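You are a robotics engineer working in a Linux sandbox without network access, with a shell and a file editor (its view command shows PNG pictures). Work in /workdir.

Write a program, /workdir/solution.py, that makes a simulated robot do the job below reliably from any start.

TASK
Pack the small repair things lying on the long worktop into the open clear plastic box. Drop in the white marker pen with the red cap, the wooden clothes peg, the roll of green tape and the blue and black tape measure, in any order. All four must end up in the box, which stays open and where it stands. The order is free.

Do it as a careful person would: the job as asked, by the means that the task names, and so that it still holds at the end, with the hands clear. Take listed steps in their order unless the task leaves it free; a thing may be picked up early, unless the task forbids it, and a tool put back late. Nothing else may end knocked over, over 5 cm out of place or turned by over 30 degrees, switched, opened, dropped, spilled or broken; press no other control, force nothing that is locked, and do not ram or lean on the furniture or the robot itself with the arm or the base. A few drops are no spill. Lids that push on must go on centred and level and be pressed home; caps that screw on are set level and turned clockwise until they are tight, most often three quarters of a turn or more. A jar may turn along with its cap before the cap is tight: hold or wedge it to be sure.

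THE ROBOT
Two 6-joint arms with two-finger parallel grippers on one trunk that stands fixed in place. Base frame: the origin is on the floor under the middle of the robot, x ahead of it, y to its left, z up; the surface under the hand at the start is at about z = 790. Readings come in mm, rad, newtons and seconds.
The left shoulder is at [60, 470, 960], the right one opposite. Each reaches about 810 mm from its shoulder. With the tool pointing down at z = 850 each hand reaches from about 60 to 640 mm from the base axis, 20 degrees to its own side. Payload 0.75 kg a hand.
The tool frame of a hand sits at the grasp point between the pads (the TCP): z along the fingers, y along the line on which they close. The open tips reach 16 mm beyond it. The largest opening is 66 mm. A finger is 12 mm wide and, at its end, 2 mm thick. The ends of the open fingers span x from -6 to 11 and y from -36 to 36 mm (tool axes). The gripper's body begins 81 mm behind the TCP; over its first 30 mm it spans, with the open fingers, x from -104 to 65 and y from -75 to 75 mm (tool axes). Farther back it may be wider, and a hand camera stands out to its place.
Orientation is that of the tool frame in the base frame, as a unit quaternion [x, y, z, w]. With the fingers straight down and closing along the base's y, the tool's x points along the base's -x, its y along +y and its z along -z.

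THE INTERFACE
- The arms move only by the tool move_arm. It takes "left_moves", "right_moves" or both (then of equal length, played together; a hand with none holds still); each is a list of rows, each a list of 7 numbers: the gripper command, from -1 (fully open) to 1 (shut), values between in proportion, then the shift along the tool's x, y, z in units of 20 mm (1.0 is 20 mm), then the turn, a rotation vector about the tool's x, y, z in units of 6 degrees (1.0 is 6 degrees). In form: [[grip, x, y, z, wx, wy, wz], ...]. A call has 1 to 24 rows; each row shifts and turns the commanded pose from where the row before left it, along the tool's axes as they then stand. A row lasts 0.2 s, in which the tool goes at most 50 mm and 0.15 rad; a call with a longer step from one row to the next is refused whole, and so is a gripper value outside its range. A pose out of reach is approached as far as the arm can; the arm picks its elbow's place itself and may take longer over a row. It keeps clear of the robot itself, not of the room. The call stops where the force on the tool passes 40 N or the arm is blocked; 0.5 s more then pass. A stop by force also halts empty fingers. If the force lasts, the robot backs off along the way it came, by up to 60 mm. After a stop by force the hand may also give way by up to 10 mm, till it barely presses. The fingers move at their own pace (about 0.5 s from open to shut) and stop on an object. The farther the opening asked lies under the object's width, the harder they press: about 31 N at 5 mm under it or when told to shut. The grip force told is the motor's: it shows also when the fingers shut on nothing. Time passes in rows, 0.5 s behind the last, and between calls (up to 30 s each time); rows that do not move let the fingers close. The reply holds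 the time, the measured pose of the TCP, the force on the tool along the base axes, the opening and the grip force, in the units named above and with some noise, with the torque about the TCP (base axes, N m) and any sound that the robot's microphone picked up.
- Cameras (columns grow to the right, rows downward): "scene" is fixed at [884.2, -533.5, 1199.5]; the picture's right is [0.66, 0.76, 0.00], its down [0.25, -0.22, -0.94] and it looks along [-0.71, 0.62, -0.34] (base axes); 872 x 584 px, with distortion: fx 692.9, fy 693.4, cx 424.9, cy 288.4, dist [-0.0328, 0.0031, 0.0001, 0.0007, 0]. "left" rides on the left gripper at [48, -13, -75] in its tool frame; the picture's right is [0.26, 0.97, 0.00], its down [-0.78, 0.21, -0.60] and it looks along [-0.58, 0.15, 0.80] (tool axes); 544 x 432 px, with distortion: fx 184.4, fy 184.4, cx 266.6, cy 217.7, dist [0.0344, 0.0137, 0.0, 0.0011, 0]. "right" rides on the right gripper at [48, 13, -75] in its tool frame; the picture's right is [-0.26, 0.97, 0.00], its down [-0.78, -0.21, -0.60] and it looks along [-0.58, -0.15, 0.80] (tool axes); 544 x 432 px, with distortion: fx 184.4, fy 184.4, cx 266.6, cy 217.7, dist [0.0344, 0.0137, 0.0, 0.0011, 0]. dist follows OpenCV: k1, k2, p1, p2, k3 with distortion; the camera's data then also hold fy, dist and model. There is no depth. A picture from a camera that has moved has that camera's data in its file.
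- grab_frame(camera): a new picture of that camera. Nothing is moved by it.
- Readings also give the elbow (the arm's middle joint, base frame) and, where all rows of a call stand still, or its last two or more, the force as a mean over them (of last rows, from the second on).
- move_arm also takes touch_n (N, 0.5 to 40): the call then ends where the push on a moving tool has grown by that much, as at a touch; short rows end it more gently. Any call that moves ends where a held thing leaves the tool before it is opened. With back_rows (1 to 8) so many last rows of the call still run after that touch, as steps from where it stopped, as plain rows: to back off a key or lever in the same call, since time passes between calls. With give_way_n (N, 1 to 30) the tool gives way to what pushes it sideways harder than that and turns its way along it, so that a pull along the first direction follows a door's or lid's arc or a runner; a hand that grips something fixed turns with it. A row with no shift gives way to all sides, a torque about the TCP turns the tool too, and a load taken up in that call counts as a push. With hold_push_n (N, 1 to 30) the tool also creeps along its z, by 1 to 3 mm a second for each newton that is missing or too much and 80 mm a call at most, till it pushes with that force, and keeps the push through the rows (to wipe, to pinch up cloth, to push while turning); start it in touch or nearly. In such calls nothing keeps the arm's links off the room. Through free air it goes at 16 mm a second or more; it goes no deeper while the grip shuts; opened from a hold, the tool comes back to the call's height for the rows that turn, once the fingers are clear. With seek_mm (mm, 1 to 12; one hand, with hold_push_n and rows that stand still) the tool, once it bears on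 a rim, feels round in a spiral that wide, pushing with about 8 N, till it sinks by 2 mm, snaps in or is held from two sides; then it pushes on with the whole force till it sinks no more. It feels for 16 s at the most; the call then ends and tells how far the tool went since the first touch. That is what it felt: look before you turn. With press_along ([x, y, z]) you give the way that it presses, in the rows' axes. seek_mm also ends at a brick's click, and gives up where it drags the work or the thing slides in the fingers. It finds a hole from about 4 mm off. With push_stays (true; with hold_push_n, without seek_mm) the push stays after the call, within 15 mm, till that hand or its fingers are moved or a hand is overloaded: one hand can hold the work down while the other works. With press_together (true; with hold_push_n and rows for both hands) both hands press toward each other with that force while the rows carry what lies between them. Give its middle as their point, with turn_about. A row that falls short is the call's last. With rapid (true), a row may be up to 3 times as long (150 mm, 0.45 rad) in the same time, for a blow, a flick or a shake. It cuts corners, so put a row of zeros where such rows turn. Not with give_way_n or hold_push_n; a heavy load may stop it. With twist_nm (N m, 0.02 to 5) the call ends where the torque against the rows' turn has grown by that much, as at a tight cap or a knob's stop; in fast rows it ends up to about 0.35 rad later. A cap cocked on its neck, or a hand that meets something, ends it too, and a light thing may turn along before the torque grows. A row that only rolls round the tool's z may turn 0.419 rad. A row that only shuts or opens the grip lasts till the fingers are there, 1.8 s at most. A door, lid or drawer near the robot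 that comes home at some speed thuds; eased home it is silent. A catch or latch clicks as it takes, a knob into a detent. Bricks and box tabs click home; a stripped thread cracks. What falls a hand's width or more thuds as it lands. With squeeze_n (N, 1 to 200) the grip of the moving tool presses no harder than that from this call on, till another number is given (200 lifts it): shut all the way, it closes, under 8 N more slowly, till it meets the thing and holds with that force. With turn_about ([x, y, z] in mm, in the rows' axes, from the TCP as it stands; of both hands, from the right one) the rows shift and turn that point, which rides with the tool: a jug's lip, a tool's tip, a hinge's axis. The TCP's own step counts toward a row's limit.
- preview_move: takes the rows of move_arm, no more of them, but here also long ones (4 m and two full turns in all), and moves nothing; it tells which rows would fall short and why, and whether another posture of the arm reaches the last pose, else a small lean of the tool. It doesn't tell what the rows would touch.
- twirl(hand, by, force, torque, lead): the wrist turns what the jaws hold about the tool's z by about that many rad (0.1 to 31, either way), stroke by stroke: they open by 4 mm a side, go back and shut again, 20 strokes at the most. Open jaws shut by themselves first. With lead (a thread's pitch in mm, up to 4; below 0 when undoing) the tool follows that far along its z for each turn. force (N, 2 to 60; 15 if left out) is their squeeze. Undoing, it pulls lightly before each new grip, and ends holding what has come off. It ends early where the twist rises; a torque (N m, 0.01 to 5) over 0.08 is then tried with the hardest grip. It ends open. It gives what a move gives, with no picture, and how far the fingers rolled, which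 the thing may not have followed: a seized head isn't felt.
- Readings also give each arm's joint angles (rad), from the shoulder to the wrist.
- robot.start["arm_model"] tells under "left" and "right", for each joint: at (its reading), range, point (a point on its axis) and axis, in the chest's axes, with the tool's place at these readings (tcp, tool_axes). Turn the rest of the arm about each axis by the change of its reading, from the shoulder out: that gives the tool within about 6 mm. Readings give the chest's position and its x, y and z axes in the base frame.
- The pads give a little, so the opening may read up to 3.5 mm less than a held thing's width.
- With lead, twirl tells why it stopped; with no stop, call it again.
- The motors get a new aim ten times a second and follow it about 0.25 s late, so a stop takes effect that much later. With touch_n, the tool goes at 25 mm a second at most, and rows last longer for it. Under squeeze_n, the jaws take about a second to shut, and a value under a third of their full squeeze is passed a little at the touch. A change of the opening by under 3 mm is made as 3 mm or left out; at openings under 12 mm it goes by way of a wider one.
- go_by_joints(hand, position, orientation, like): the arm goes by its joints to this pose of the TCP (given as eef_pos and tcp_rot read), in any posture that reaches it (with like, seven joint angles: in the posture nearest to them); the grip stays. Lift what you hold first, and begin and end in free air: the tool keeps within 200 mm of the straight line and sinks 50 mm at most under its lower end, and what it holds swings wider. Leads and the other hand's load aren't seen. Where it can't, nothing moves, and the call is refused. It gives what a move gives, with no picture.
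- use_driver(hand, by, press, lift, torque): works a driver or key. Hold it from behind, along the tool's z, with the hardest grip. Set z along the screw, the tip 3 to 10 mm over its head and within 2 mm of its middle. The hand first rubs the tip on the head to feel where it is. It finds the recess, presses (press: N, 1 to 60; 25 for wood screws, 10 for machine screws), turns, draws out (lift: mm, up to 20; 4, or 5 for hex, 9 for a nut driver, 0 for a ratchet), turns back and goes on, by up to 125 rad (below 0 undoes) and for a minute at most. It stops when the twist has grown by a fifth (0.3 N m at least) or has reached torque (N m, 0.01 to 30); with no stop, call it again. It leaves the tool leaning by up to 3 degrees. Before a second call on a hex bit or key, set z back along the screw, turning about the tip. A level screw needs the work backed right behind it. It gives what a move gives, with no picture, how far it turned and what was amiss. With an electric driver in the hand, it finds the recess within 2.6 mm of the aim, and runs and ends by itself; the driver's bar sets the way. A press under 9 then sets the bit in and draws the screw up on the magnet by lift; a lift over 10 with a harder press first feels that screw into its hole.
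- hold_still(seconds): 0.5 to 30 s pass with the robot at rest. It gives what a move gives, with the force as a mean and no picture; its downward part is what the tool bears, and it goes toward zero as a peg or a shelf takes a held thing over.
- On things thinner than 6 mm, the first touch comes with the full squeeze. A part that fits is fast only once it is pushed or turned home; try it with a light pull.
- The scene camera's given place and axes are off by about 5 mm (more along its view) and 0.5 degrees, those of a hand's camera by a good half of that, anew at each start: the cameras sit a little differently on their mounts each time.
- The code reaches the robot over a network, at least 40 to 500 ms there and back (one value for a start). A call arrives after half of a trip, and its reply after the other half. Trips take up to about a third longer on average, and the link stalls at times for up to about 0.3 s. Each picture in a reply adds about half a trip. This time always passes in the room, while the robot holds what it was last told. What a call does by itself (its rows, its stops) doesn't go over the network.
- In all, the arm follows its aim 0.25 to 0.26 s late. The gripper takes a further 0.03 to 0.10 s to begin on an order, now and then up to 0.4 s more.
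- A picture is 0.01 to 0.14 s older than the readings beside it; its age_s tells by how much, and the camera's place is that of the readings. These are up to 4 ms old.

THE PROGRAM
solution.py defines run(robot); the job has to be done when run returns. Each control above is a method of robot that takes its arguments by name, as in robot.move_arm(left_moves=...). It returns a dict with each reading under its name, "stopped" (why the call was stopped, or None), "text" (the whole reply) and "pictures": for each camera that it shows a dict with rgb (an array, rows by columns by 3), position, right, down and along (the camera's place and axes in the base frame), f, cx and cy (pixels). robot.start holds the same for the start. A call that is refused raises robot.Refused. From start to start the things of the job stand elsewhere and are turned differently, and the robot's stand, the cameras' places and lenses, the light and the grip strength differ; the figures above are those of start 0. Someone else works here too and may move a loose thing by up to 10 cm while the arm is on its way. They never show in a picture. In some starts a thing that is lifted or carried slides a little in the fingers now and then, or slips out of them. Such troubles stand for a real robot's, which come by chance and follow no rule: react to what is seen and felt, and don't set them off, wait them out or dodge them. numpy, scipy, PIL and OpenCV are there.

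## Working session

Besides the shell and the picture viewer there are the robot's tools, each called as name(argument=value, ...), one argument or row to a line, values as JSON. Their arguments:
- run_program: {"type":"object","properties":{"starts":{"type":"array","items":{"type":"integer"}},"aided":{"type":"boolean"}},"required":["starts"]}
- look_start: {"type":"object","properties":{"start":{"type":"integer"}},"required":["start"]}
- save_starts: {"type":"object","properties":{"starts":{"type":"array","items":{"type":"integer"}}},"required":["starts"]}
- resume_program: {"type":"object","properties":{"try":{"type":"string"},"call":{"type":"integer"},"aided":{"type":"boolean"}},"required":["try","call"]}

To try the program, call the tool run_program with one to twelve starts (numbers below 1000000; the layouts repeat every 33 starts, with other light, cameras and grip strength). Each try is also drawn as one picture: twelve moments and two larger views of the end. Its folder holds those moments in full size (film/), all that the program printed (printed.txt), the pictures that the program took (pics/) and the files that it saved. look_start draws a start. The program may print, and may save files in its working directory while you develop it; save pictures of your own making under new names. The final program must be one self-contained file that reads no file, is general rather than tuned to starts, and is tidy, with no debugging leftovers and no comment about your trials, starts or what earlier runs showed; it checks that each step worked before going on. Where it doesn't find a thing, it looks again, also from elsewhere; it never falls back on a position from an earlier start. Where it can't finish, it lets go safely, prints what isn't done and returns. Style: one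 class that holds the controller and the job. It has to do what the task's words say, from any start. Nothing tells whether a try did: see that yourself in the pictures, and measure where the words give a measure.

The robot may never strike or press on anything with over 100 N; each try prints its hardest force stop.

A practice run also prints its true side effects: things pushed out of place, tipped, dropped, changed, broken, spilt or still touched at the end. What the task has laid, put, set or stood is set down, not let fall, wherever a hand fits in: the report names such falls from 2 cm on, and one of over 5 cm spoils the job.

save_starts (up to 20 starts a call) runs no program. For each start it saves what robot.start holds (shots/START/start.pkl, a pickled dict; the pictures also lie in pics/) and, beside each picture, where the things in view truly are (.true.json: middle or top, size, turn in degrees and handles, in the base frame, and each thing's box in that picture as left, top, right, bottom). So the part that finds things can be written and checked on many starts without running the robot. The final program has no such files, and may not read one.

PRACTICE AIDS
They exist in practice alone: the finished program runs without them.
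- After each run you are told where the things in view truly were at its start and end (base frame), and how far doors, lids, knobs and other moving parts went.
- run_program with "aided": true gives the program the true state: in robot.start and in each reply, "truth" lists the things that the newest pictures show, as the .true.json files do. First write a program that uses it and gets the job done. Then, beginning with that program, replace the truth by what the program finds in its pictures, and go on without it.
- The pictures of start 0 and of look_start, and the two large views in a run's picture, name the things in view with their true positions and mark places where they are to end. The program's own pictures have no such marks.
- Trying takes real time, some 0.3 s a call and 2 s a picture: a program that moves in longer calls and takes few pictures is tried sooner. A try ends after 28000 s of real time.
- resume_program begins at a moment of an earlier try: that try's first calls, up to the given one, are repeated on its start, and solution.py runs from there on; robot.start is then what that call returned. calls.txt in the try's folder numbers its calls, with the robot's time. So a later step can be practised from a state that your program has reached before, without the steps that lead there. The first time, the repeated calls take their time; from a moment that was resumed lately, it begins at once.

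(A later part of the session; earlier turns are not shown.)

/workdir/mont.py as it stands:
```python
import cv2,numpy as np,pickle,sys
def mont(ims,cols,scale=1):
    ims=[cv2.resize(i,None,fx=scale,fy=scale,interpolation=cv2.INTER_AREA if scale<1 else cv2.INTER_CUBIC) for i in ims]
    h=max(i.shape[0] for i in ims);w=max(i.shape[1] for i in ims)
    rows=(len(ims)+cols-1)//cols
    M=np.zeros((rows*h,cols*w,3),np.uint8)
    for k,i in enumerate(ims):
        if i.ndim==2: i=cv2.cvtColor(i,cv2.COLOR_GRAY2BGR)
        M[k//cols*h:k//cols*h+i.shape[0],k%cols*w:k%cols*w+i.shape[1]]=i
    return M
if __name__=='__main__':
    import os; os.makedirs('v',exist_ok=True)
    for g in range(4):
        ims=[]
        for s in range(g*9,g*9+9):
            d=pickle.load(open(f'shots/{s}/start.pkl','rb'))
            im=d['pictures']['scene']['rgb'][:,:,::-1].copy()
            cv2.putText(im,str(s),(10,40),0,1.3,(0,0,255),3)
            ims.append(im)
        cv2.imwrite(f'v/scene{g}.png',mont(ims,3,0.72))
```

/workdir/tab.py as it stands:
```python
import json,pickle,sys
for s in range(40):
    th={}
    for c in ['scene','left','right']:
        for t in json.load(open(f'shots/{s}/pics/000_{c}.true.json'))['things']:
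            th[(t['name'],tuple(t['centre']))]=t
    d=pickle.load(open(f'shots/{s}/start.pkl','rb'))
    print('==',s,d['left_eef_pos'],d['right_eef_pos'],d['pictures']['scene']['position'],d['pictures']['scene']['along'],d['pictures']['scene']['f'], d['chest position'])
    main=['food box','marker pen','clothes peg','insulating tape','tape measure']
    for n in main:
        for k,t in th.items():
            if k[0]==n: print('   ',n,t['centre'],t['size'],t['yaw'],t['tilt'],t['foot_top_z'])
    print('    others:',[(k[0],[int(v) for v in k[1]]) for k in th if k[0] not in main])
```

View /workdir/v/scene0.png

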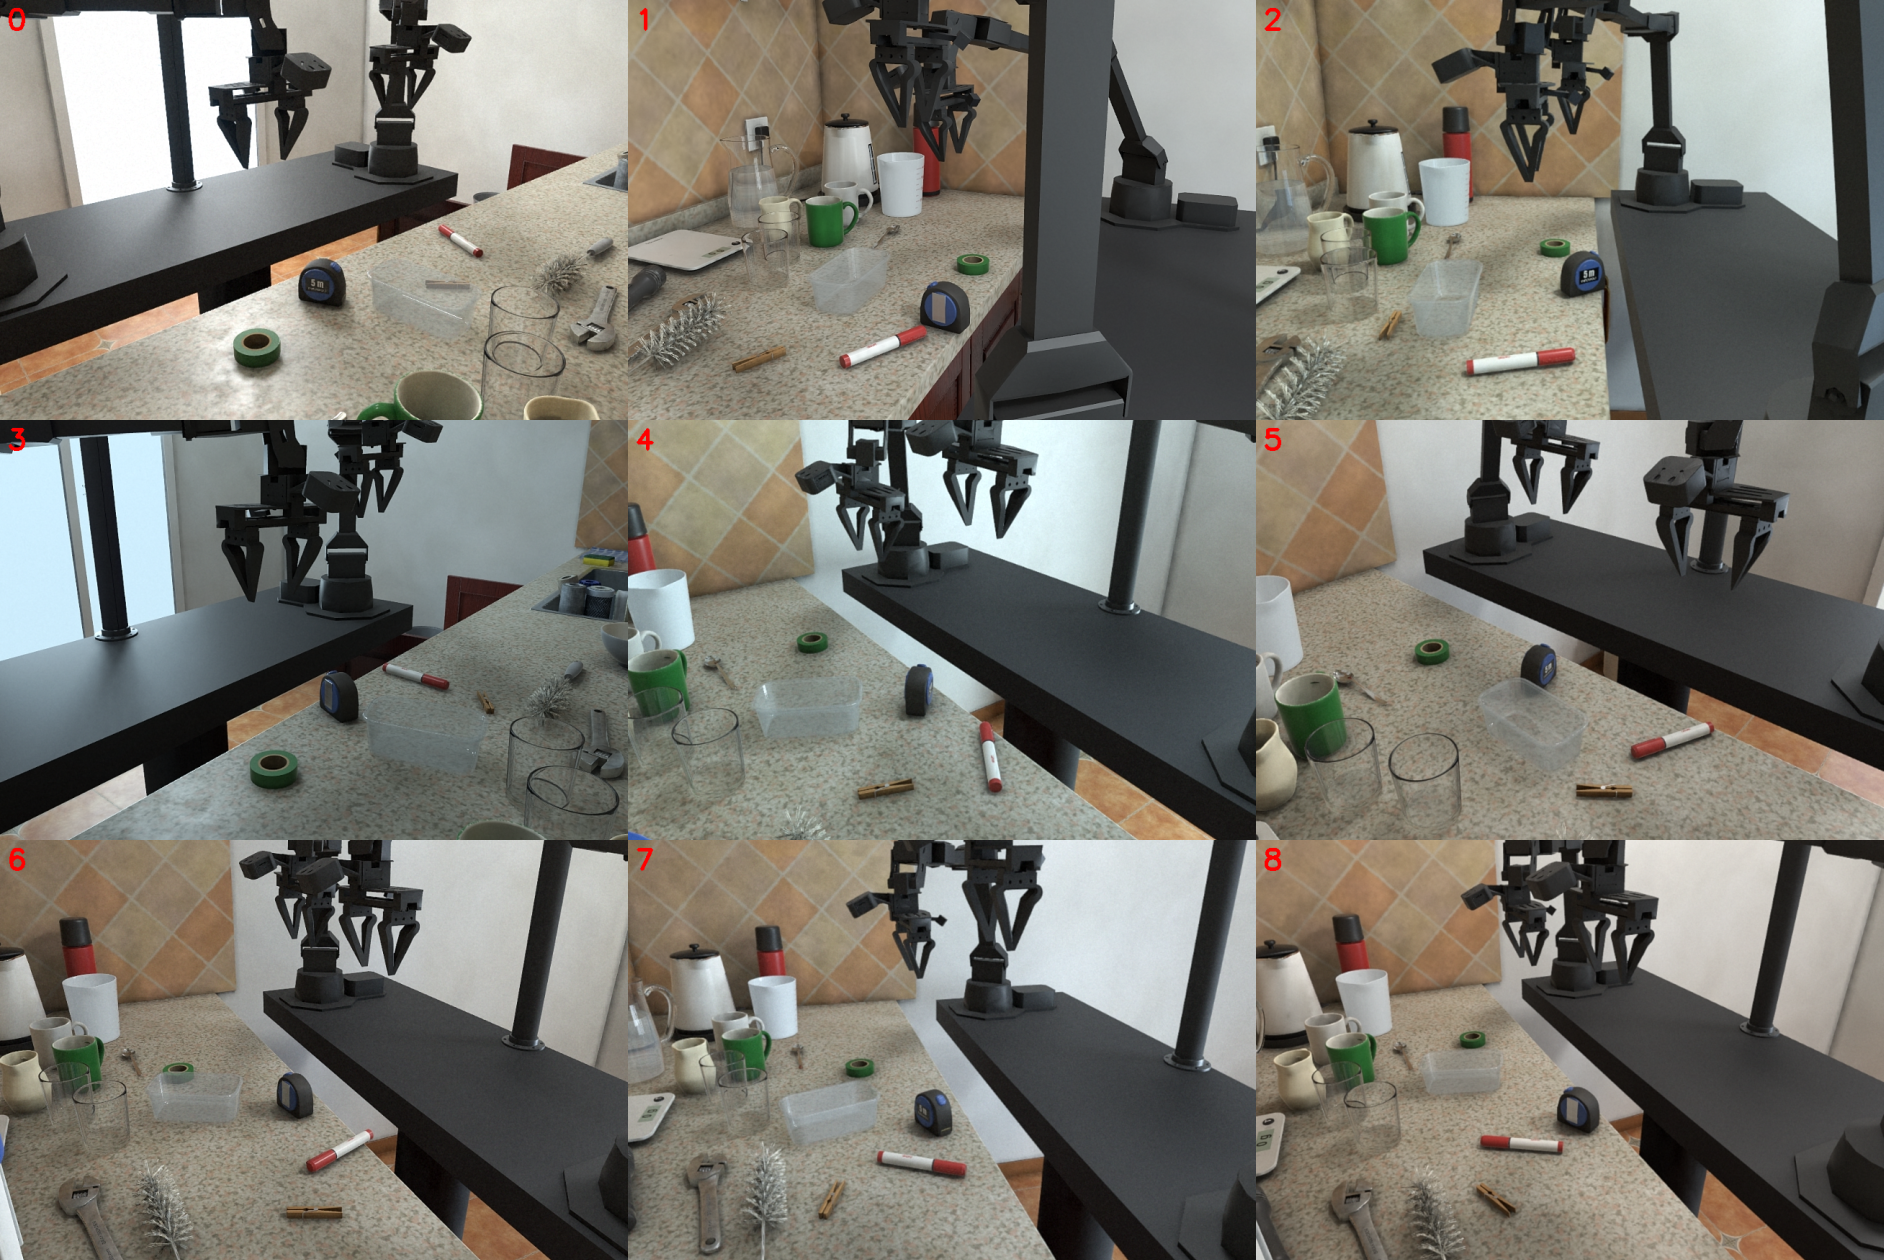

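View /workdir/v/scene1.png

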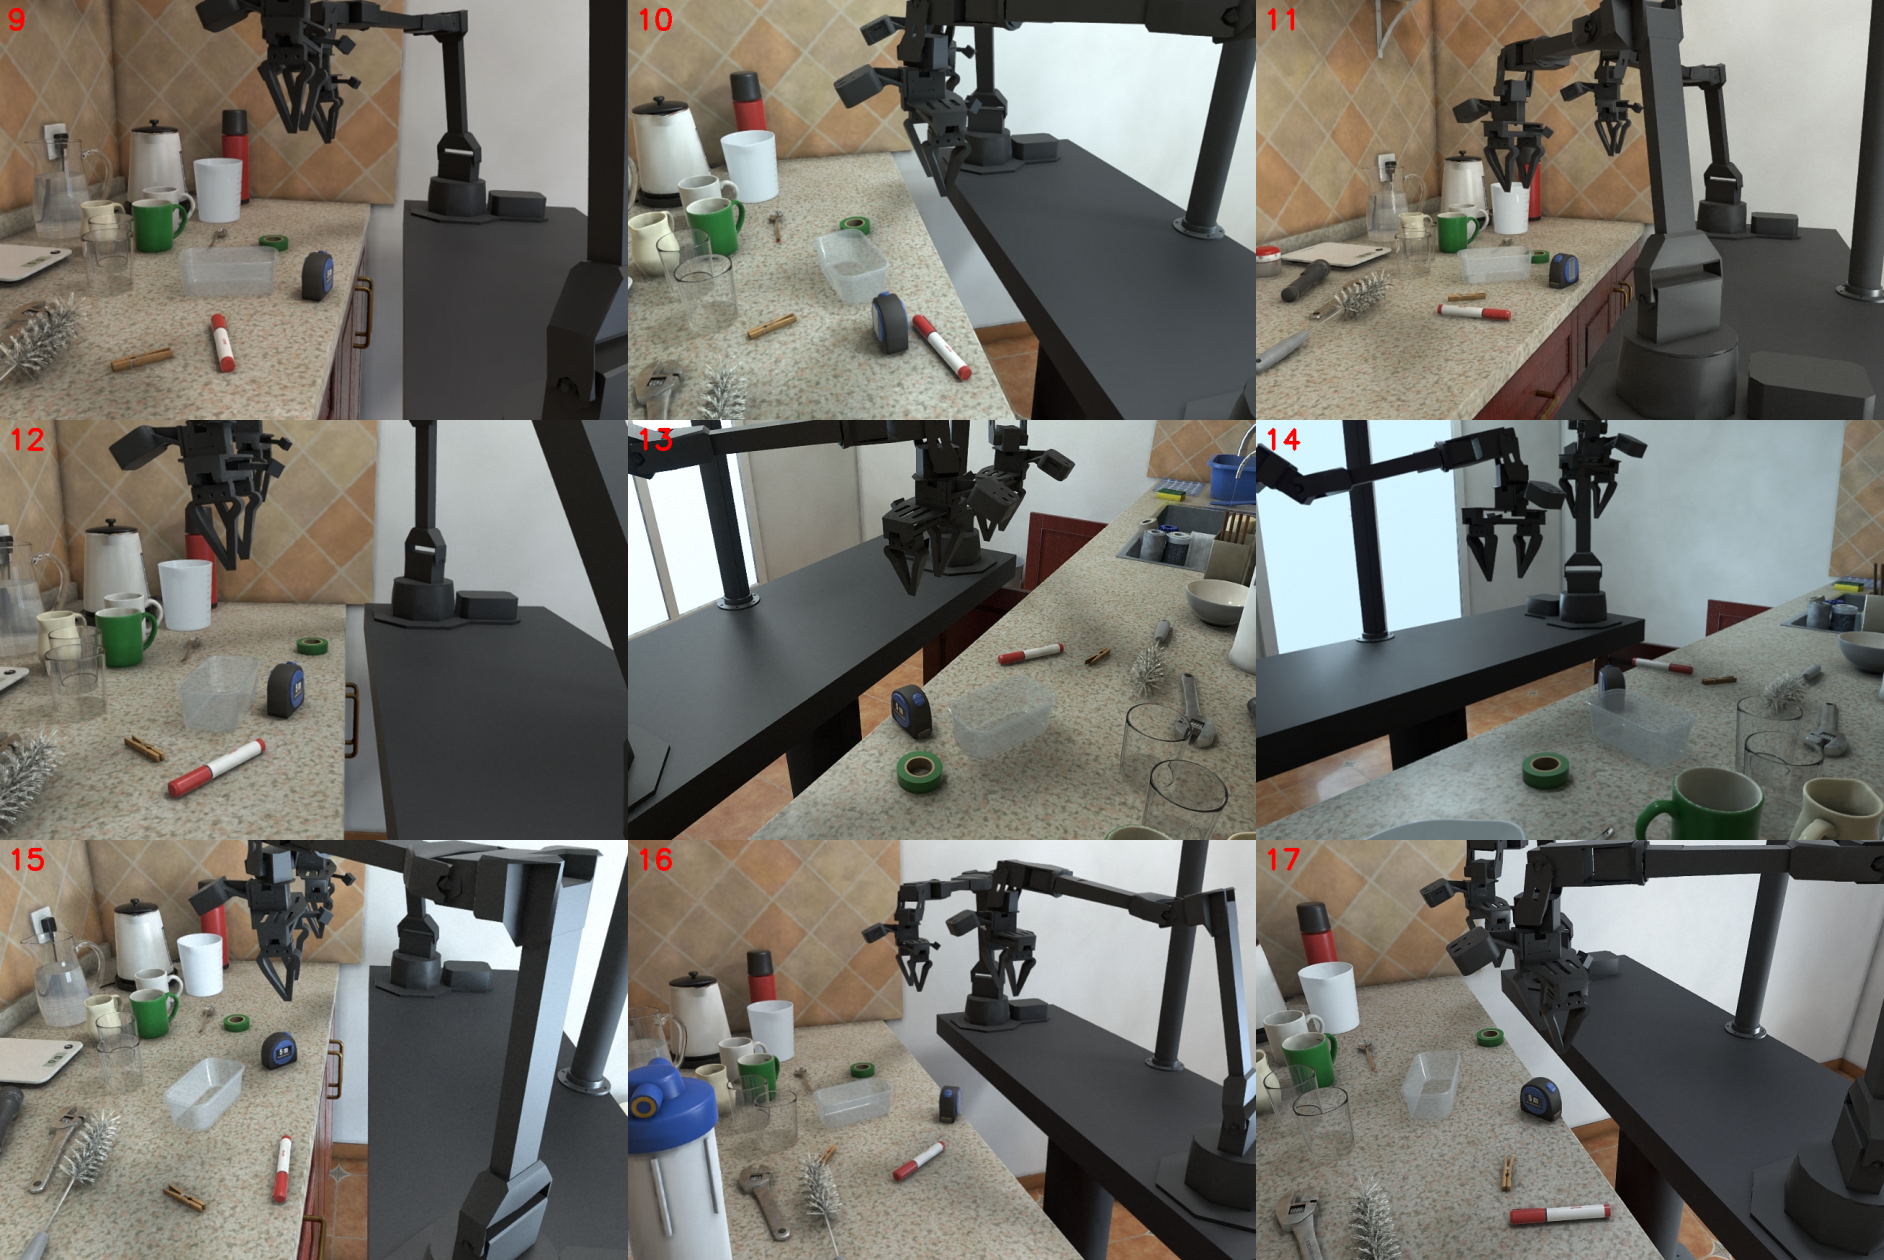

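```bash
cd /workdir; cat > m2.py <<'E'
from mont import *
ims=[]
for s in [1,2,3,5,9,14]:
    d=pickle.load(open(f'shots/{s}/start.pkl','rb'))
    for c in ['right','left']:
        im=d['pictures'][c]['rgb'][:,:,::-1].copy()
        cv2.putText(im,str(s)+c,(10,40),0,1,(0,0,255),2)
        ims.append(im)
cv2.imwrite(f'v/h.png',mont(ims,4,0.9))
d=pickle.load(open(f'shots/5/start.pkl','rb'))
cv2.imwrite('v/a.png',cv2.resize(d['pictures']['scene']['rgb'][250:,100:720,::-1],None,fx=2.5,fy=2.5,interpolation=cv2.INTER_CUBIC))
E
python3 m2.py
```

```text
(no output)
```

View /workdir/v/h.png

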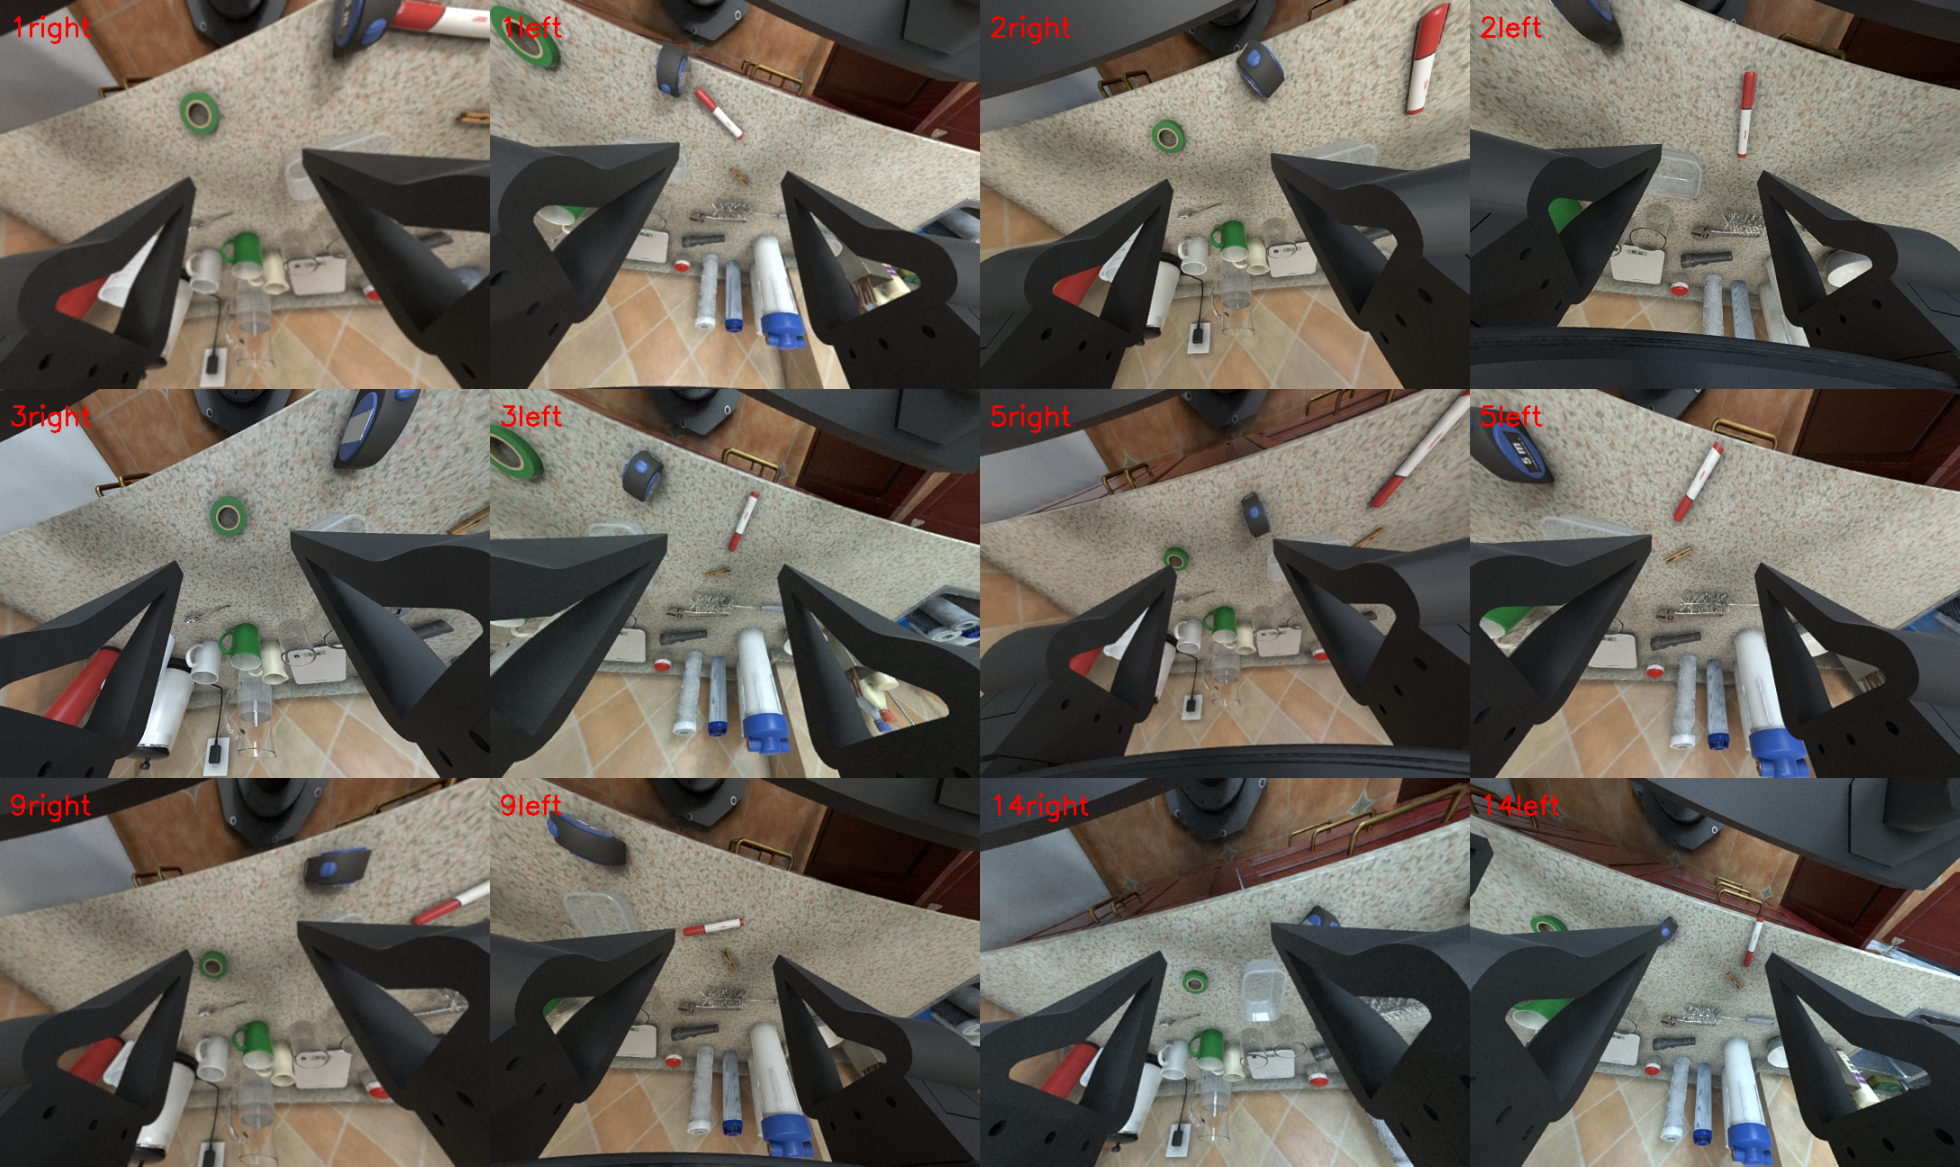

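View /workdir/v/a.png

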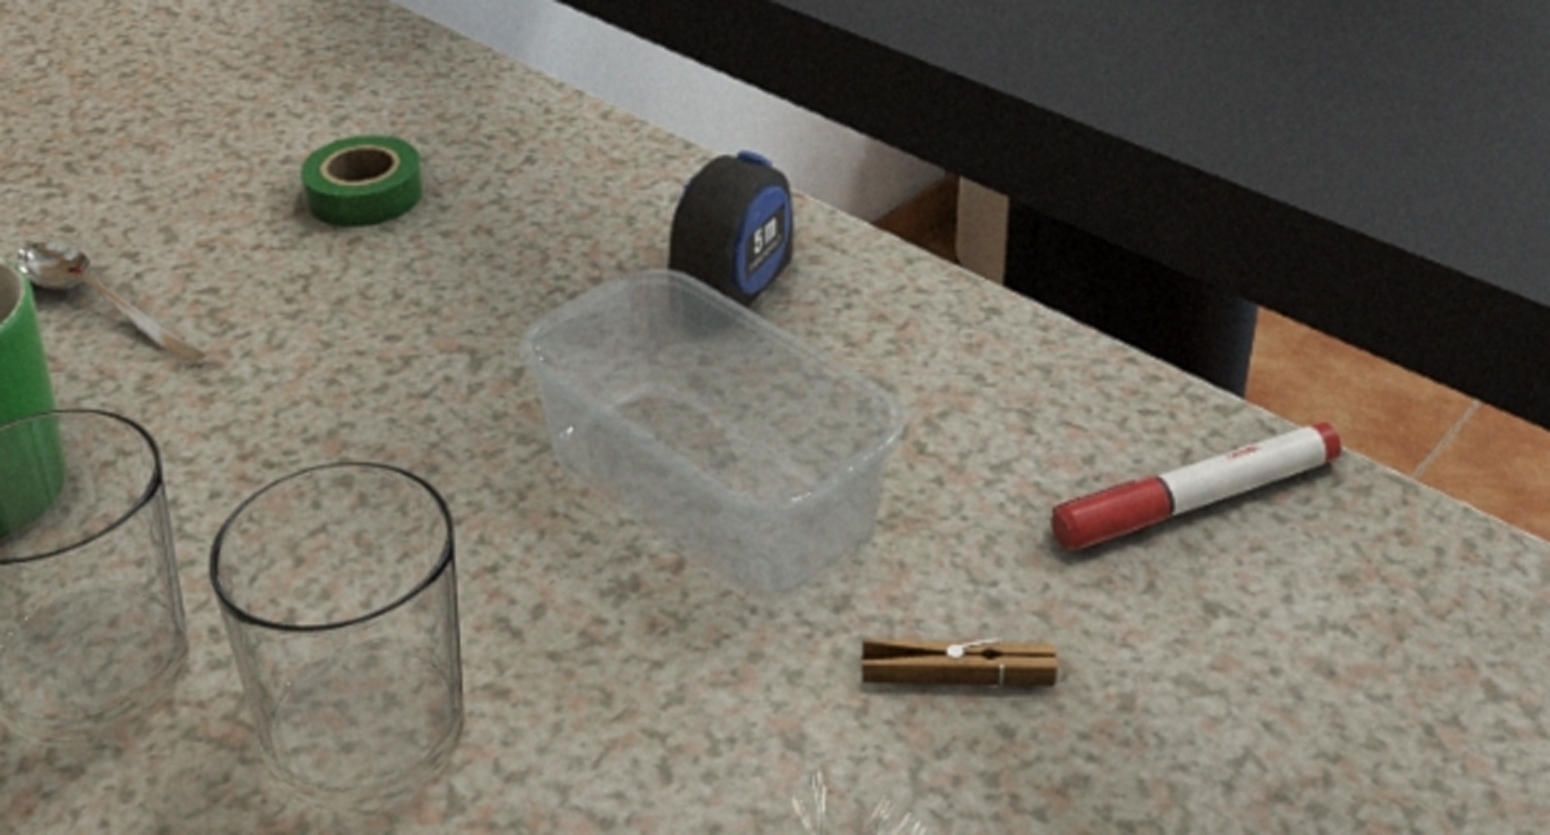

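```bash
cd /workdir; cat > tab2.py <<'E'
import json,numpy as np
L=np.array([60,470]);R=np.array([60,-470])
def layout(s):
    th={}
    for c in ['scene','left','right']:
        for t in json.load(open(f'shots/{s}/pics/000_{c}.true.json'))['things']:
            th[t['name']]=t
    return th
if __name__=='__main__':
  for s in range(33):
    th=layout(s)
    o=f'{s:2d} '
    for n in ['food box','marker pen','clothes peg','insulating tape','tape measure']:
        c=np.array(th[n]['centre'][:2])
        o+=f"{n[:6]} L{np.linalg.norm(c-L):4.0f} R{np.linalg.norm(c-R):4.0f} "
        if n=='food box':
            a=[(np.degrees(np.arctan2(*(c-S)[::-1]))-th[n]['yaw']+90)%180-90 for S in (L,R)]
            o+='(%3.0f %3.0f)'%tuple(a)
        o+='| '
    print(o)
E
python3 tab2.py
cat > solution.py <<'E'
import numpy as np, time, pickle
def run(robot):
    def show(tag,r,h='left'):
        print(tag,r['time_s'],r[h+'_eef_pos'],r[h+'_tcp_rot'],r[h+'_ft_force'],r[h+'_width'],r['stopped'],list(r.get('pictures',{}).keys()))
    show('start',robot.start)
    print(robot.start.keys(), [m for m in dir(robot) if not m.startswith('_')])
    t=time.time()
    r=robot.move_arm(left_moves=[[-1,0,0,0,0,0,0]]); show('zero',r); print(r['text'],time.time()-t)
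    print(r.keys())
    for i in range(2):
        r=robot.move_arm(left_moves=[[-1,0,0,0,0,0,0]]); show('zero',r)
    r=robot.move_arm(left_moves=[[-1,-1,0,0,0,0,0]]*5); show('x+100',r)
    r=robot.move_arm(left_moves=[[-1,0,0,0,0,0,0]]); show('zero',r)
    r=robot.hold_still(seconds=1); show('hold',r)
    r=robot.move_arm(left_moves=[[-1,0,0,1,0,0,0]]*5); show('down100',r)
    r=robot.move_arm(left_moves=[[-1,0,0,0,0,0,0]]); show('zero',r)
    for i in range(4):
        r=robot.move_arm(left_moves=[[-1,0,0.15,0,0,0,0]]); show('y+3',r)
    for i in range(4):
        r=robot.move_arm(left_moves=[[-1,0,0,-0.15,0,0,0]]); show('z+3',r)
    t=time.time()
    r=robot.grab_frame(camera='left'); print(r.keys(), r['text'],time.time()-t)
    print(r.get('truth'))
    r=robot.preview_move(left_moves=[[-1,-15,0,0,0,0,0]]); print(r)
    r=robot.go_by_joints(hand='left',position=[400,200,1000],orientation=[0,1,0,0]); show('joints',r); print(r['text'])
    r=robot.move_arm(left_moves=[[0,0,0,0,0,0,0]]); show('half',r)
    r=robot.move_arm(left_moves=[[1,0,0,0,0,0,0]]); show('shut',r); print(r['text'])
E
```

```text
 0 food b L 631 R 656 (-51  43)| marker L 369 R 832 | clothe L 537 R 725 | insula L 773 R 429 | tape m L 608 R 511 | 
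 1 food b L 588 R 676 ( 43 -42)| marker L 397 R 720 | clothe L 467 R 867 | insula L 666 R 431 | tape m L 448 R 608 | 
 2 food b L 557 R 670 ( 41 -40)| marker L 373 R 728 | clothe L 583 R 750 | insula L 730 R 354 | tape m L 534 R 481 | 
 3 food b L 616 R 663 (-59  35)| marker L 365 R 791 | clothe L 498 R 839 | insula L 675 R 454 | tape m L 486 R 597 | 
 4 food b L 663 R 618 (-21  73)| marker L 381 R 708 | clothe L 515 R 756 | insula L 830 R 374 | tape m L 526 R 554 | 
 5 food b L 574 R 683 ( 48 -35)| marker L 372 R 754 | clothe L 498 R 804 | insula L 789 R 442 | tape m L 576 R 541 | 
 6 food b L 689 R 596 (-23  71)| marker L 413 R 673 | clothe L 415 R 812 | insula L 821 R 501 | tape m L 548 R 538 | 
 7 food b L 639 R 661 (-61  31)| marker L 447 R 712 | clothe L 526 R 818 | insula L 786 R 458 | tape m L 506 R 590 | 
 8 food b L 708 R 557 (-36  59)| marker L 507 R 709 | clothe L 512 R 833 | insula L 842 R 394 | tape m L 448 R 635 | 
 9 food b L 629 R 604 (-67  33)| marker L 455 R 732 | clothe L 487 R 825 | insula L 826 R 436 | tape m L 559 R 510 | 
10 food b L 633 R 572 ( 19 -58)| marker L 408 R 688 | clothe L 645 R 732 | insula L 785 R 429 | tape m L 480 R 682 | 
11 food b L 662 R 643 (-81  11)| marker L 466 R 786 | clothe L 559 R 750 | insula L 779 R 511 | tape m L 574 R 538 | 
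12 food b L 618 R 539 ( 37 -35)| marker L 463 R 663 | clothe L 563 R 684 | insula L 856 R 253 | tape m L 590 R 473 | 
13 food b L 648 R 566 ( 60 -19)| marker L 437 R 735 | clothe L 496 R 844 | insula L 741 R 428 | tape m L 631 R 444 | 
14 food b L 649 R 682 (-35  55)| marker L 335 R 886 | clothe L 460 R 943 | insula L 736 R 547 | tape m L 486 R 691 | 
15 food b L 562 R 685 ( 62 -20)| marker L 340 R 748 | clothe L 409 R 868 | insula L 844 R 481 | tape m L 637 R 485 | 
16 food b L 705 R 641 (-62  26)| marker L 498 R 767 | clothe L 665 R 810 | insula L 861 R 459 | tape m L 538 R 564 | 
17 food b L 669 R 578 ( 57 -26)| marker L 350 R 826 | clothe L 445 R 744 | insula L 764 R 330 | tape m L 478 R 579 | 
18 food b L 632 R 612 ( 46 -36)| marker L 424 R 742 | clothe L 539 R 780 | insula L 677 R 352 | tape m L 393 R 668 | 
19 food b L 744 R 607 (-15  73)| marker L 430 R 833 | clothe L 612 R 775 | insula L 880 R 418 | tape m L 551 R 609 | 
20 food b L 622 R 522 ( 29 -40)| marker L 319 R 781 | clothe L 565 R 737 | insula L 791 R 414 | tape m L 465 R 563 | 
21 food b L 665 R 706 ( 56 -38)| marker L 460 R 891 | clothe L 589 R 827 | insula L 784 R 400 | tape m L 591 R 539 | 
22 food b L 596 R 655 ( 32 -51)| marker L 394 R 655 | clothe L 396 R 746 | insula L 695 R 444 | tape m L 561 R 514 | 
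23 food b L 614 R 716 (-42  47)| marker L 381 R 789 | clothe L 494 R 860 | insula L 721 R 481 | tape m L 602 R 521 | 
24 food b L 636 R 572 ( 33 -44)| marker L 368 R 734 | clothe L 426 R 871 | insula L 767 R 390 | tape m L 442 R 604 | 
25 food b L 573 R 674 (-15  83)| marker L 331 R 807 | clothe L 380 R 898 | insula L 684 R 423 | tape m L 525 R 546 | 
26 food b L 672 R 661 ( 50 -41)| marker L 369 R 797 | clothe L 525 R 745 | insula L 848 R 470 | tape m L 581 R 618 | 
27 food b L 697 R 582 ( 46 -40)| marker L 404 R 727 | clothe L 465 R 792 | insula L 899 R 444 | tape m L 453 R 598 | 
28 food b L 683 R 524 (-50  52)| marker L 461 R 850 | clothe L 519 R 754 | insula L 845 R 518 | tape m L 483 R 621 | 
29 food b L 649 R 569 ( 53 -26)| marker L 323 R 749 | clothe L 464 R 631 | insula L 742 R 367 | tape m L 652 R 416 | 
30 food b L 644 R 623 ( 32 -52)| marker L 379 R 739 | clothe L 488 R 704 | insula L 818 R 367 | tape m L 580 R 560 | 
31 food b L 714 R 652 (-26  61)| marker L 456 R 685 | clothe L 485 R 844 | insula L 882 R 471 | tape m L 661 R 450 | 
32 food b L 610 R 634 ( 63 -19)| marker L 348 R 797 | clothe L 566 R 800 | insula L 766 R 455 | tape m L 423 R 649 | 
```

run_program(
  starts=[0],
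  aided=true,
)

```text
start 0: the program ran to its end; ended at 18 s after 21 calls; force stops 0; side effects: none; picture: runs/003_start0/film.png
truly, at the start (base frame, mm): marker pen middle [385.0, 296.0, 799.0], turned 156.0 degrees; food box middle [499.0, 17.0, 820.0], turned 5.0 degrees; clothes peg middle [473.0, 126.0, 795.0], turned 45.0 degrees; insulating tape middle [409.0, -220.0, 799.0], turned 147.0 degrees; tape measure middle [362.0, -58.0, 823.0], turned 29.0 degrees; teaspoon middle [575.0, -280.0, 797.0], turned -85.0 degrees; mug middle [670.0, -220.0, 837.0], turned -130.0 degrees; tumbler middle [650.0, 20.0, 836.0], turned -90.0 degrees; tumbler middle [700.0, -80.0, 836.0], turned -90.0 degrees; bottle brush middle [595.0, 350.0, 822.0], turned -86.0 degrees
truly, at the end (base frame, mm): marker pen middle [385.0, 296.0, 799.0], turned 156.0 degrees; food box middle [499.0, 17.0, 820.0], turned 5.0 degrees; clothes peg middle [473.0, 126.0, 795.0], turned 45.0 degrees; insulating tape middle [409.0, -220.0, 799.0], turned 147.0 degrees; tape measure middle [362.0, -58.0, 823.0], turned 29.0 degrees; bottle brush middle [595.0, 350.0, 822.0], turned -86.0 degrees; adjustable spanner middle [680.0, 220.0, 798.0], turned -78.0 degrees; tumbler middle [650.0, 20.0, 836.0], turned -90.0 degrees; top drawer middle [489.0, 278.0, 627.0], slid to 0.0 (shut 0.0, open 400.0); teaspoon middle [575.0, -280.0, 797.0], turned -85.0 degrees; mug middle [670.0, -220.0, 837.0], turned -130.0 degrees; tumbler middle [700.0, -80.0, 836.0], turned -90.0 degrees; torch middle [800.0, 190.0, 812.0], turned -70.0 degrees; pre-filter housing middle [770.0, 440.0, 928.0], turned -90.0 degrees
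truly, parts that move: top drawer slides from 0 (shut) to 400 (open) mm: 0 at the start, 0 to 0 on the way, 0 at the end
.0, -261.0, 797.0]]}, {'name': 'mug', 'centre': [670.0, -220.0, 837.0], 'size': [116.0, 78.0, 95.0], 'yaw': -130.0, 'tilt': 0, 'foot_top_z': [790.0, 885.0], 'handles': [[636.0, -261.0, 845.0]]}, {'name': 'tumbler', 'centre': [700.0, -80.0, 836.0], 'size': [80.0, 78.0, 92.0], 'yaw': -90.0, 'tilt': 0, 'foot_top_z': [790.0, 882.0]}, {'name': 'torch', 'centre': [800.0, 190.0, 812.0], 'size': [167.0, 44.0, 44.0], 'yaw': -70.0, 'tilt': 0, 'foot_top_z': [790.0, 834.0], 'handles': [[791.0, 212.0, 808.0]]}, {'name': 'pre-filter housing', 'centre': [770.0, 440.0, 928.0], 'size': [104.0, 101.0, 275.0], 'yaw': -90.0, 'tilt': 0, 'foot_top_z': [790.0, 1065.0]}], 'pictures': {}}
joints 15.6 [401.8, 196.9, 982.9] [0.0, 1.0, 0.012, -0.013] [13.7, -13.3, 1.9] 66.1 None []
time_s: 15.6
left_eef_pos: [401.8, 196.9, 982.9]
left_tcp_rot: [0.0, 1.0, 0.012, -0.013]
left_ft_force: [13.7, -13.3, 1.9]
left_ft_torque: [-0.1, -0.21, 0.03]
left_width: 66.1
left_grasp_force: 0.1
left_joint angles: [0.675, 0.309, 0.0, 1.414, -0.002, 1.456, 0.675]
left_elbow: [176.2, 377.0, 1228.1]
right_eef_pos: [327.0, -136.6, 1037.3]
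right_tcp_rot: [-0.001, 1.0, -0.005, -0.004]
right_ft_force: [-0.2, -1.1, -0.7]
right_ft_torque: [0.12, -0.04, 0.0]
right_width: 66.1
right_grasp_force: 0.1
right_joint angles: [0.895, 0.243, 0.0, 1.328, 0.002, 1.583, 0.894]
right_elbow: [140.9, -369.0, 1237.0]
chest position: [-0.2, 0.0, 960.0]
chest axes: [[1.0, 0.0, 0.0], [0.0, 1.0, 0.0], [0.0, 0.0, 1.0]]
half 16.5 [401.3, 197.6, 982.5] [-0.001, 1.0, 0.013, -0.014] [13.2, -13.2, 1.7] 33.1 None []
shut 17.5 [401.2, 198.0, 982.6] [-0.001, 1.0, 0.013, -0.014] [14.5, -12.8, 0.1] 0.0 None []
time_s: 17.5
left_eef_pos: [401.2, 198.0, 982.6]
left_tcp_rot: [-0.001, 1.0, 0.013, -0.014]
left_ft_force: [14.5, -12.8, 0.1]
left_mean force: [14.77, -12.6, 1.43]
left_ft_torque: [-0.15, -0.25, 0.02]
left_width: 0.0
left_grasp_force: 24.3
left_joint angles: [0.674, 0.307, 0.0, 1.415, -0.002, 1.457, 0.675]
left_elbow: [175.0, 378.2, 1228.0]
right_eef_pos: [327.0, -136.7, 1037.2]
right_tcp_rot: [-0.001, 1.0, -0.005, -0.004]
right_ft_force: [-0.9, -1.4, -0.6]
right_mean force: [-0.52, -1.14, -0.61]
right_ft_torque: [0.12, -0.01, -0.03]
right_width: 66.1
right_grasp_force: 0.1
right_joint angles: [0.895, 0.243, 0.0, 1.328, 0.002, 1.585, 0.894]
right_elbow: [140.9, -369.0, 1237.0]
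left joints allow a turn about the tool's z of: [3.665, -2.269]
chest position: [-0.2, 0.0, 960.0]
chest axes: [[1.0, 0.0, 0.0], [0.0, 1.0, 0.0], [0.0, 0.0, 1.0]]
```

```bash
cd /workdir; ls -R runs/003_start0 | head -40; cut -c1-400 runs/003_start0/printed.txt | grep -v -E '^(right_|chest|left_(elbow|joint|ft_t|grasp))'; cat runs/003_start0/calls.txt | cut -c1-150
```

```text
runs/003_start0:
calls.txt
film
film.png
pics
printed.txt
solution.py

runs/003_start0/film:
00_0s.png
01_0s.png
02_6s.png
03_6s.png
04_6s.png
05_12s.png
06_12s.png
07_18s.png
08_18s.png
09_18s.png
10_18s.png
11_18s.png

runs/003_start0/pics:
000_left.json
000_left.png
000_right.json
000_right.png
000_scene.json
000_scene.png
019_left.json
019_left.png
start 0.0 [310.6, 171.6, 1073.1] [0.0, 1.0, 0.005, -0.003] [-0.3, 0.4, -0.4] 66.1 None ['scene', 'right', 'left']
dict_keys(['stopped', 'text', 'time_s', 'left_eef_pos', 'left_tcp_rot', 'left_ft_force', 'left_ft_torque', 'left_width', 'left_grasp_force', 'left_joint angles', 'left_elbow', 'right_eef_pos', 'right_tcp_rot', 'right_ft_force', 'right_ft_torque', 'right_width', 'right_grasp_force', 'right_joint angles', 'right_elbow', 'chest position', 'chest axes', 'truth', 'pictures', 'arm_model']) ['Refused', '
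zero 0.8 [310.8, 171.8, 1073.2] [0.0, 1.0, 0.005, -0.003] [-2.5, 4.5, -4.5] 66.1 None []
time_s: 0.8
left_eef_pos: [310.8, 171.8, 1073.2]
left_tcp_rot: [0.0, 1.0, 0.005, -0.003]
left_ft_force: [-2.5, 4.5, -4.5]
left_mean force: [-2.39, 3.27, -3.07]
left_width: 66.1
left joints allow a turn about the tool's z of: [3.84, -2.094]
dict_keys(['stopped', 'text', 'time_s', 'left_eef_pos', 'left_tcp_rot', 'left_ft_force', 'left_mean force', 'left_ft_torque', 'left_width', 'left_grasp_force', 'left_joint angles', 'left_elbow', 'right_eef_pos', 'right_tcp_rot', 'right_ft_force', 'right_mean force', 'right_ft_torque', 'right_width', 'right_grasp_force', 'right_joint angles', 'right_elbow', "left joints allow a turn about the tool'
zero 1.5 [310.8, 171.7, 1073.2] [0.0, 1.0, 0.005, -0.003] [-3.0, 3.6, -3.9] 66.1 None []
zero 2.3 [310.9, 171.7, 1073.3] [0.0, 1.0, 0.005, -0.003] [-2.6, 4.2, -3.2] 66.1 None []
x+100 3.9 [408.3, 172.1, 1073.3] [0.0, 1.0, 0.004, -0.003] [-16.4, 13.4, -12.2] 66.1 None []
zero 4.6 [408.9, 172.0, 1073.8] [0.0, 1.0, 0.004, -0.003] [-12.9, 10.1, -8.0] 66.1 None []
hold 6.2 [409.1, 172.0, 1073.9] [0.0, 1.0, 0.003, -0.003] [-11.8, 9.6, -7.8] 66.1 None []
down100 7.7 [410.4, 171.8, 973.0] [-0.002, 1.0, 0.006, -0.005] [9.0, -7.3, 5.0] 66.1 None []
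zero 8.5 [410.7, 171.9, 972.3] [-0.002, 1.0, 0.006, -0.005] [8.4, -5.9, 5.0] 66.1 None []
y+3 9.2 [409.9, 172.7, 970.3] [-0.001, 1.0, 0.008, -0.007] [10.2, -8.9, 4.3] 66.1 None []
y+3 10.0 [409.7, 176.0, 966.7] [0.0, 1.0, 0.01, -0.01] [12.0, -12.8, 2.9] 66.1 None []
y+3 10.8 [409.6, 179.2, 963.2] [0.0, 1.0, 0.012, -0.012] [15.0, -13.5, 1.6] 66.1 None []
y+3 11.6 [409.7, 181.3, 962.4] [0.0, 1.0, 0.012, -0.013] [15.4, -14.2, 2.7] 66.1 None []
z+3 12.3 [409.7, 182.0, 963.0] [0.0, 1.0, 0.013, -0.014] [8.9, -7.8, -3.7] 66.1 None []
z+3 13.1 [408.3, 183.0, 964.6] [0.0, 1.0, 0.014, -0.015] [5.6, -3.9, -5.4] 66.1 None []
z+3 13.8 [407.8, 184.1, 966.6] [0.0, 1.0, 0.015, -0.018] [-1.7, -0.2, -8.6] 66.1 None []
z+3 14.6 [408.2, 184.0, 969.3] [0.0, 1.0, 0.016, -0.018] [-1.5, -0.4, -8.4] 66.1 None []
dict_keys(['stopped', 'text', 'taken', 'truth', 'pictures']) taken 0.8103063106536865
[{'name': 'marker pen', 'centre': [385.0, 296.0, 799.0], 'size': [135.0, 20.0, 18.0], 'yaw': 156.0, 'tilt': 0, 'foot_top_z': [790.0, 808.0]}, {'name': 'food box', 'centre': [499.0, 17.0, 820.0], 'size': [162.0, 90.0, 61.0], 'yaw': 5.0, 'tilt': 0, 'foot_top_z': [790.0, 851.0]}, {'name': 'clothes peg', 'centre': [473.0, 126.0, 795.0], 'size': [72.0, 12.0, 10.0], 'yaw': 45.0, 'tilt': 0, 'foot_top_z':
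{'stopped': None, 'text': 'left hand would fall short: row 1 (row 1: the arm is stretched; short by 170.0 mm and 0.0 rad; no clear posture reaches the last pose from here)', 'left hand would fall short': 'row 1 (row 1: the arm is stretched; short by 170.0 mm and 0.0 rad; no clear posture reaches the last pose from here)', 'truth': [{'name': 'marker pen', 'centre': [385.0, 296.0, 799.0], 'size': [1
joints 15.6 [401.8, 196.9, 982.9] [0.0, 1.0, 0.012, -0.013] [13.7, -13.3, 1.9] 66.1 None []
time_s: 15.6
left_eef_pos: [401.8, 196.9, 982.9]
left_tcp_rot: [0.0, 1.0, 0.012, -0.013]
left_ft_force: [13.7, -13.3, 1.9]
left_width: 66.1
half 16.5 [401.3, 197.6, 982.5] [-0.001, 1.0, 0.013, -0.014] [13.2, -13.2, 1.7] 33.1 None []
shut 17.5 [401.2, 198.0, 982.6] [-0.001, 1.0, 0.013, -0.014] [14.5, -12.8, 0.1] 0.0 None []
time_s: 17.5
left_eef_pos: [401.2, 198.0, 982.6]
left_tcp_rot: [-0.001, 1.0, 0.013, -0.014]
left_ft_force: [14.5, -12.8, 0.1]
left_mean force: [14.77, -12.6, 1.43]
left_width: 0.0
left joints allow a turn about the tool's z of: [3.665, -2.269]
1 0.8 s move_arm
2 1.5 s move_arm
3 2.3 s move_arm
4 3.9 s move_arm
5 4.6 s move_arm
6 6.2 s hold_still
7 7.7 s move_arm
8 8.5 s move_arm
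9 9.2 s move_arm
10 10.0 s move_arm
11 10.8 s move_arm
12 11.6 s move_arm
13 12.3 s move_arm
14 13.1 s move_arm
15 13.8 s move_arm
16 14.6 s move_arm
17 14.7 s grab_frame
18 14.7 s preview_move
19 15.6 s go_by_joints
20 16.5 s move_arm
21 17.5 s move_arm
```

```bash
cd /workdir; cat > solution.py <<'E'
import numpy as np, time, pickle, os
from scipy.spatial.transform import Rotation as Ro
def run(robot):
    print(os.getcwd(), os.path.exists('/workdir/tab.py'))
    log=[('start',None,{k:v for k,v in robot.start.items() if k!='pictures'})]
    def mv(tag,rows,**kw):
        r=robot.move_arm(left_moves=rows,**kw); log.append((tag,rows,r)); h='left'
        print(tag,r['time_s'],r[h+'_eef_pos'],np.round(np.degrees((Ro.from_quat(r[h+'_tcp_rot'])*Ro.from_quat([0,1,0,0]).inv()).as_rotvec()),1),r[h+'_ft_force'],r[h+'_width'],r['stopped'])
    mv('x+100',[[-1,-1,0,0,0,0,0]]*5)
    mv('down100',[[-1,0,0,1,0,0,0]]*5)
    for i in range(4):
        mv('y+3',[[-1,0,0.15,0,0,0,0]]); mv('y-3',[[-1,0,-0.15,0,0,0,0]])
    for i in range(3):
        mv('y+20',[[-1,0,1,0,0,0,0]]); mv('y-20',[[-1,0,-1,0,0,0,0]])
    for i in range(3):
        mv('z-20',[[-1,0,0,1,0,0,0]]); mv('z+20',[[-1,0,0,-1,0,0,0]])
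    for i in range(2):
        mv('y+20-20',[[-1,0,1,0,0,0,0],[-1,0,-1,0,0,0,0]])
    mv('x-60',[[-1,1,0,0,0,0,0]]*3)
    mv('down100',[[-1,0,0,1,0,0,0]]*5)
    mv('touch',[[-1,0,0,0.25,0,0,0]]*20,touch_n=6)
    print(log[-1][2]['text'])
    mv('zero',[[-1,0,0,0,0,0,0]])
    mv('touch',[[-1,0,0,0.25,0,0,0]]*6,touch_n=6)
    mv('up3',[[-1,0,0,-0.15,0,0,0]])
    mv('up3',[[-1,0,0,-0.15,0,0,0]])
    mv('up3',[[-1,0,0,-0.15,0,0,0]])
    mv('up100',[[-1,0,0,-1,0,0,0]]*5)
    pickle.dump(log,open('log.pkl','wb'))
E
```

```text
(no output)
```

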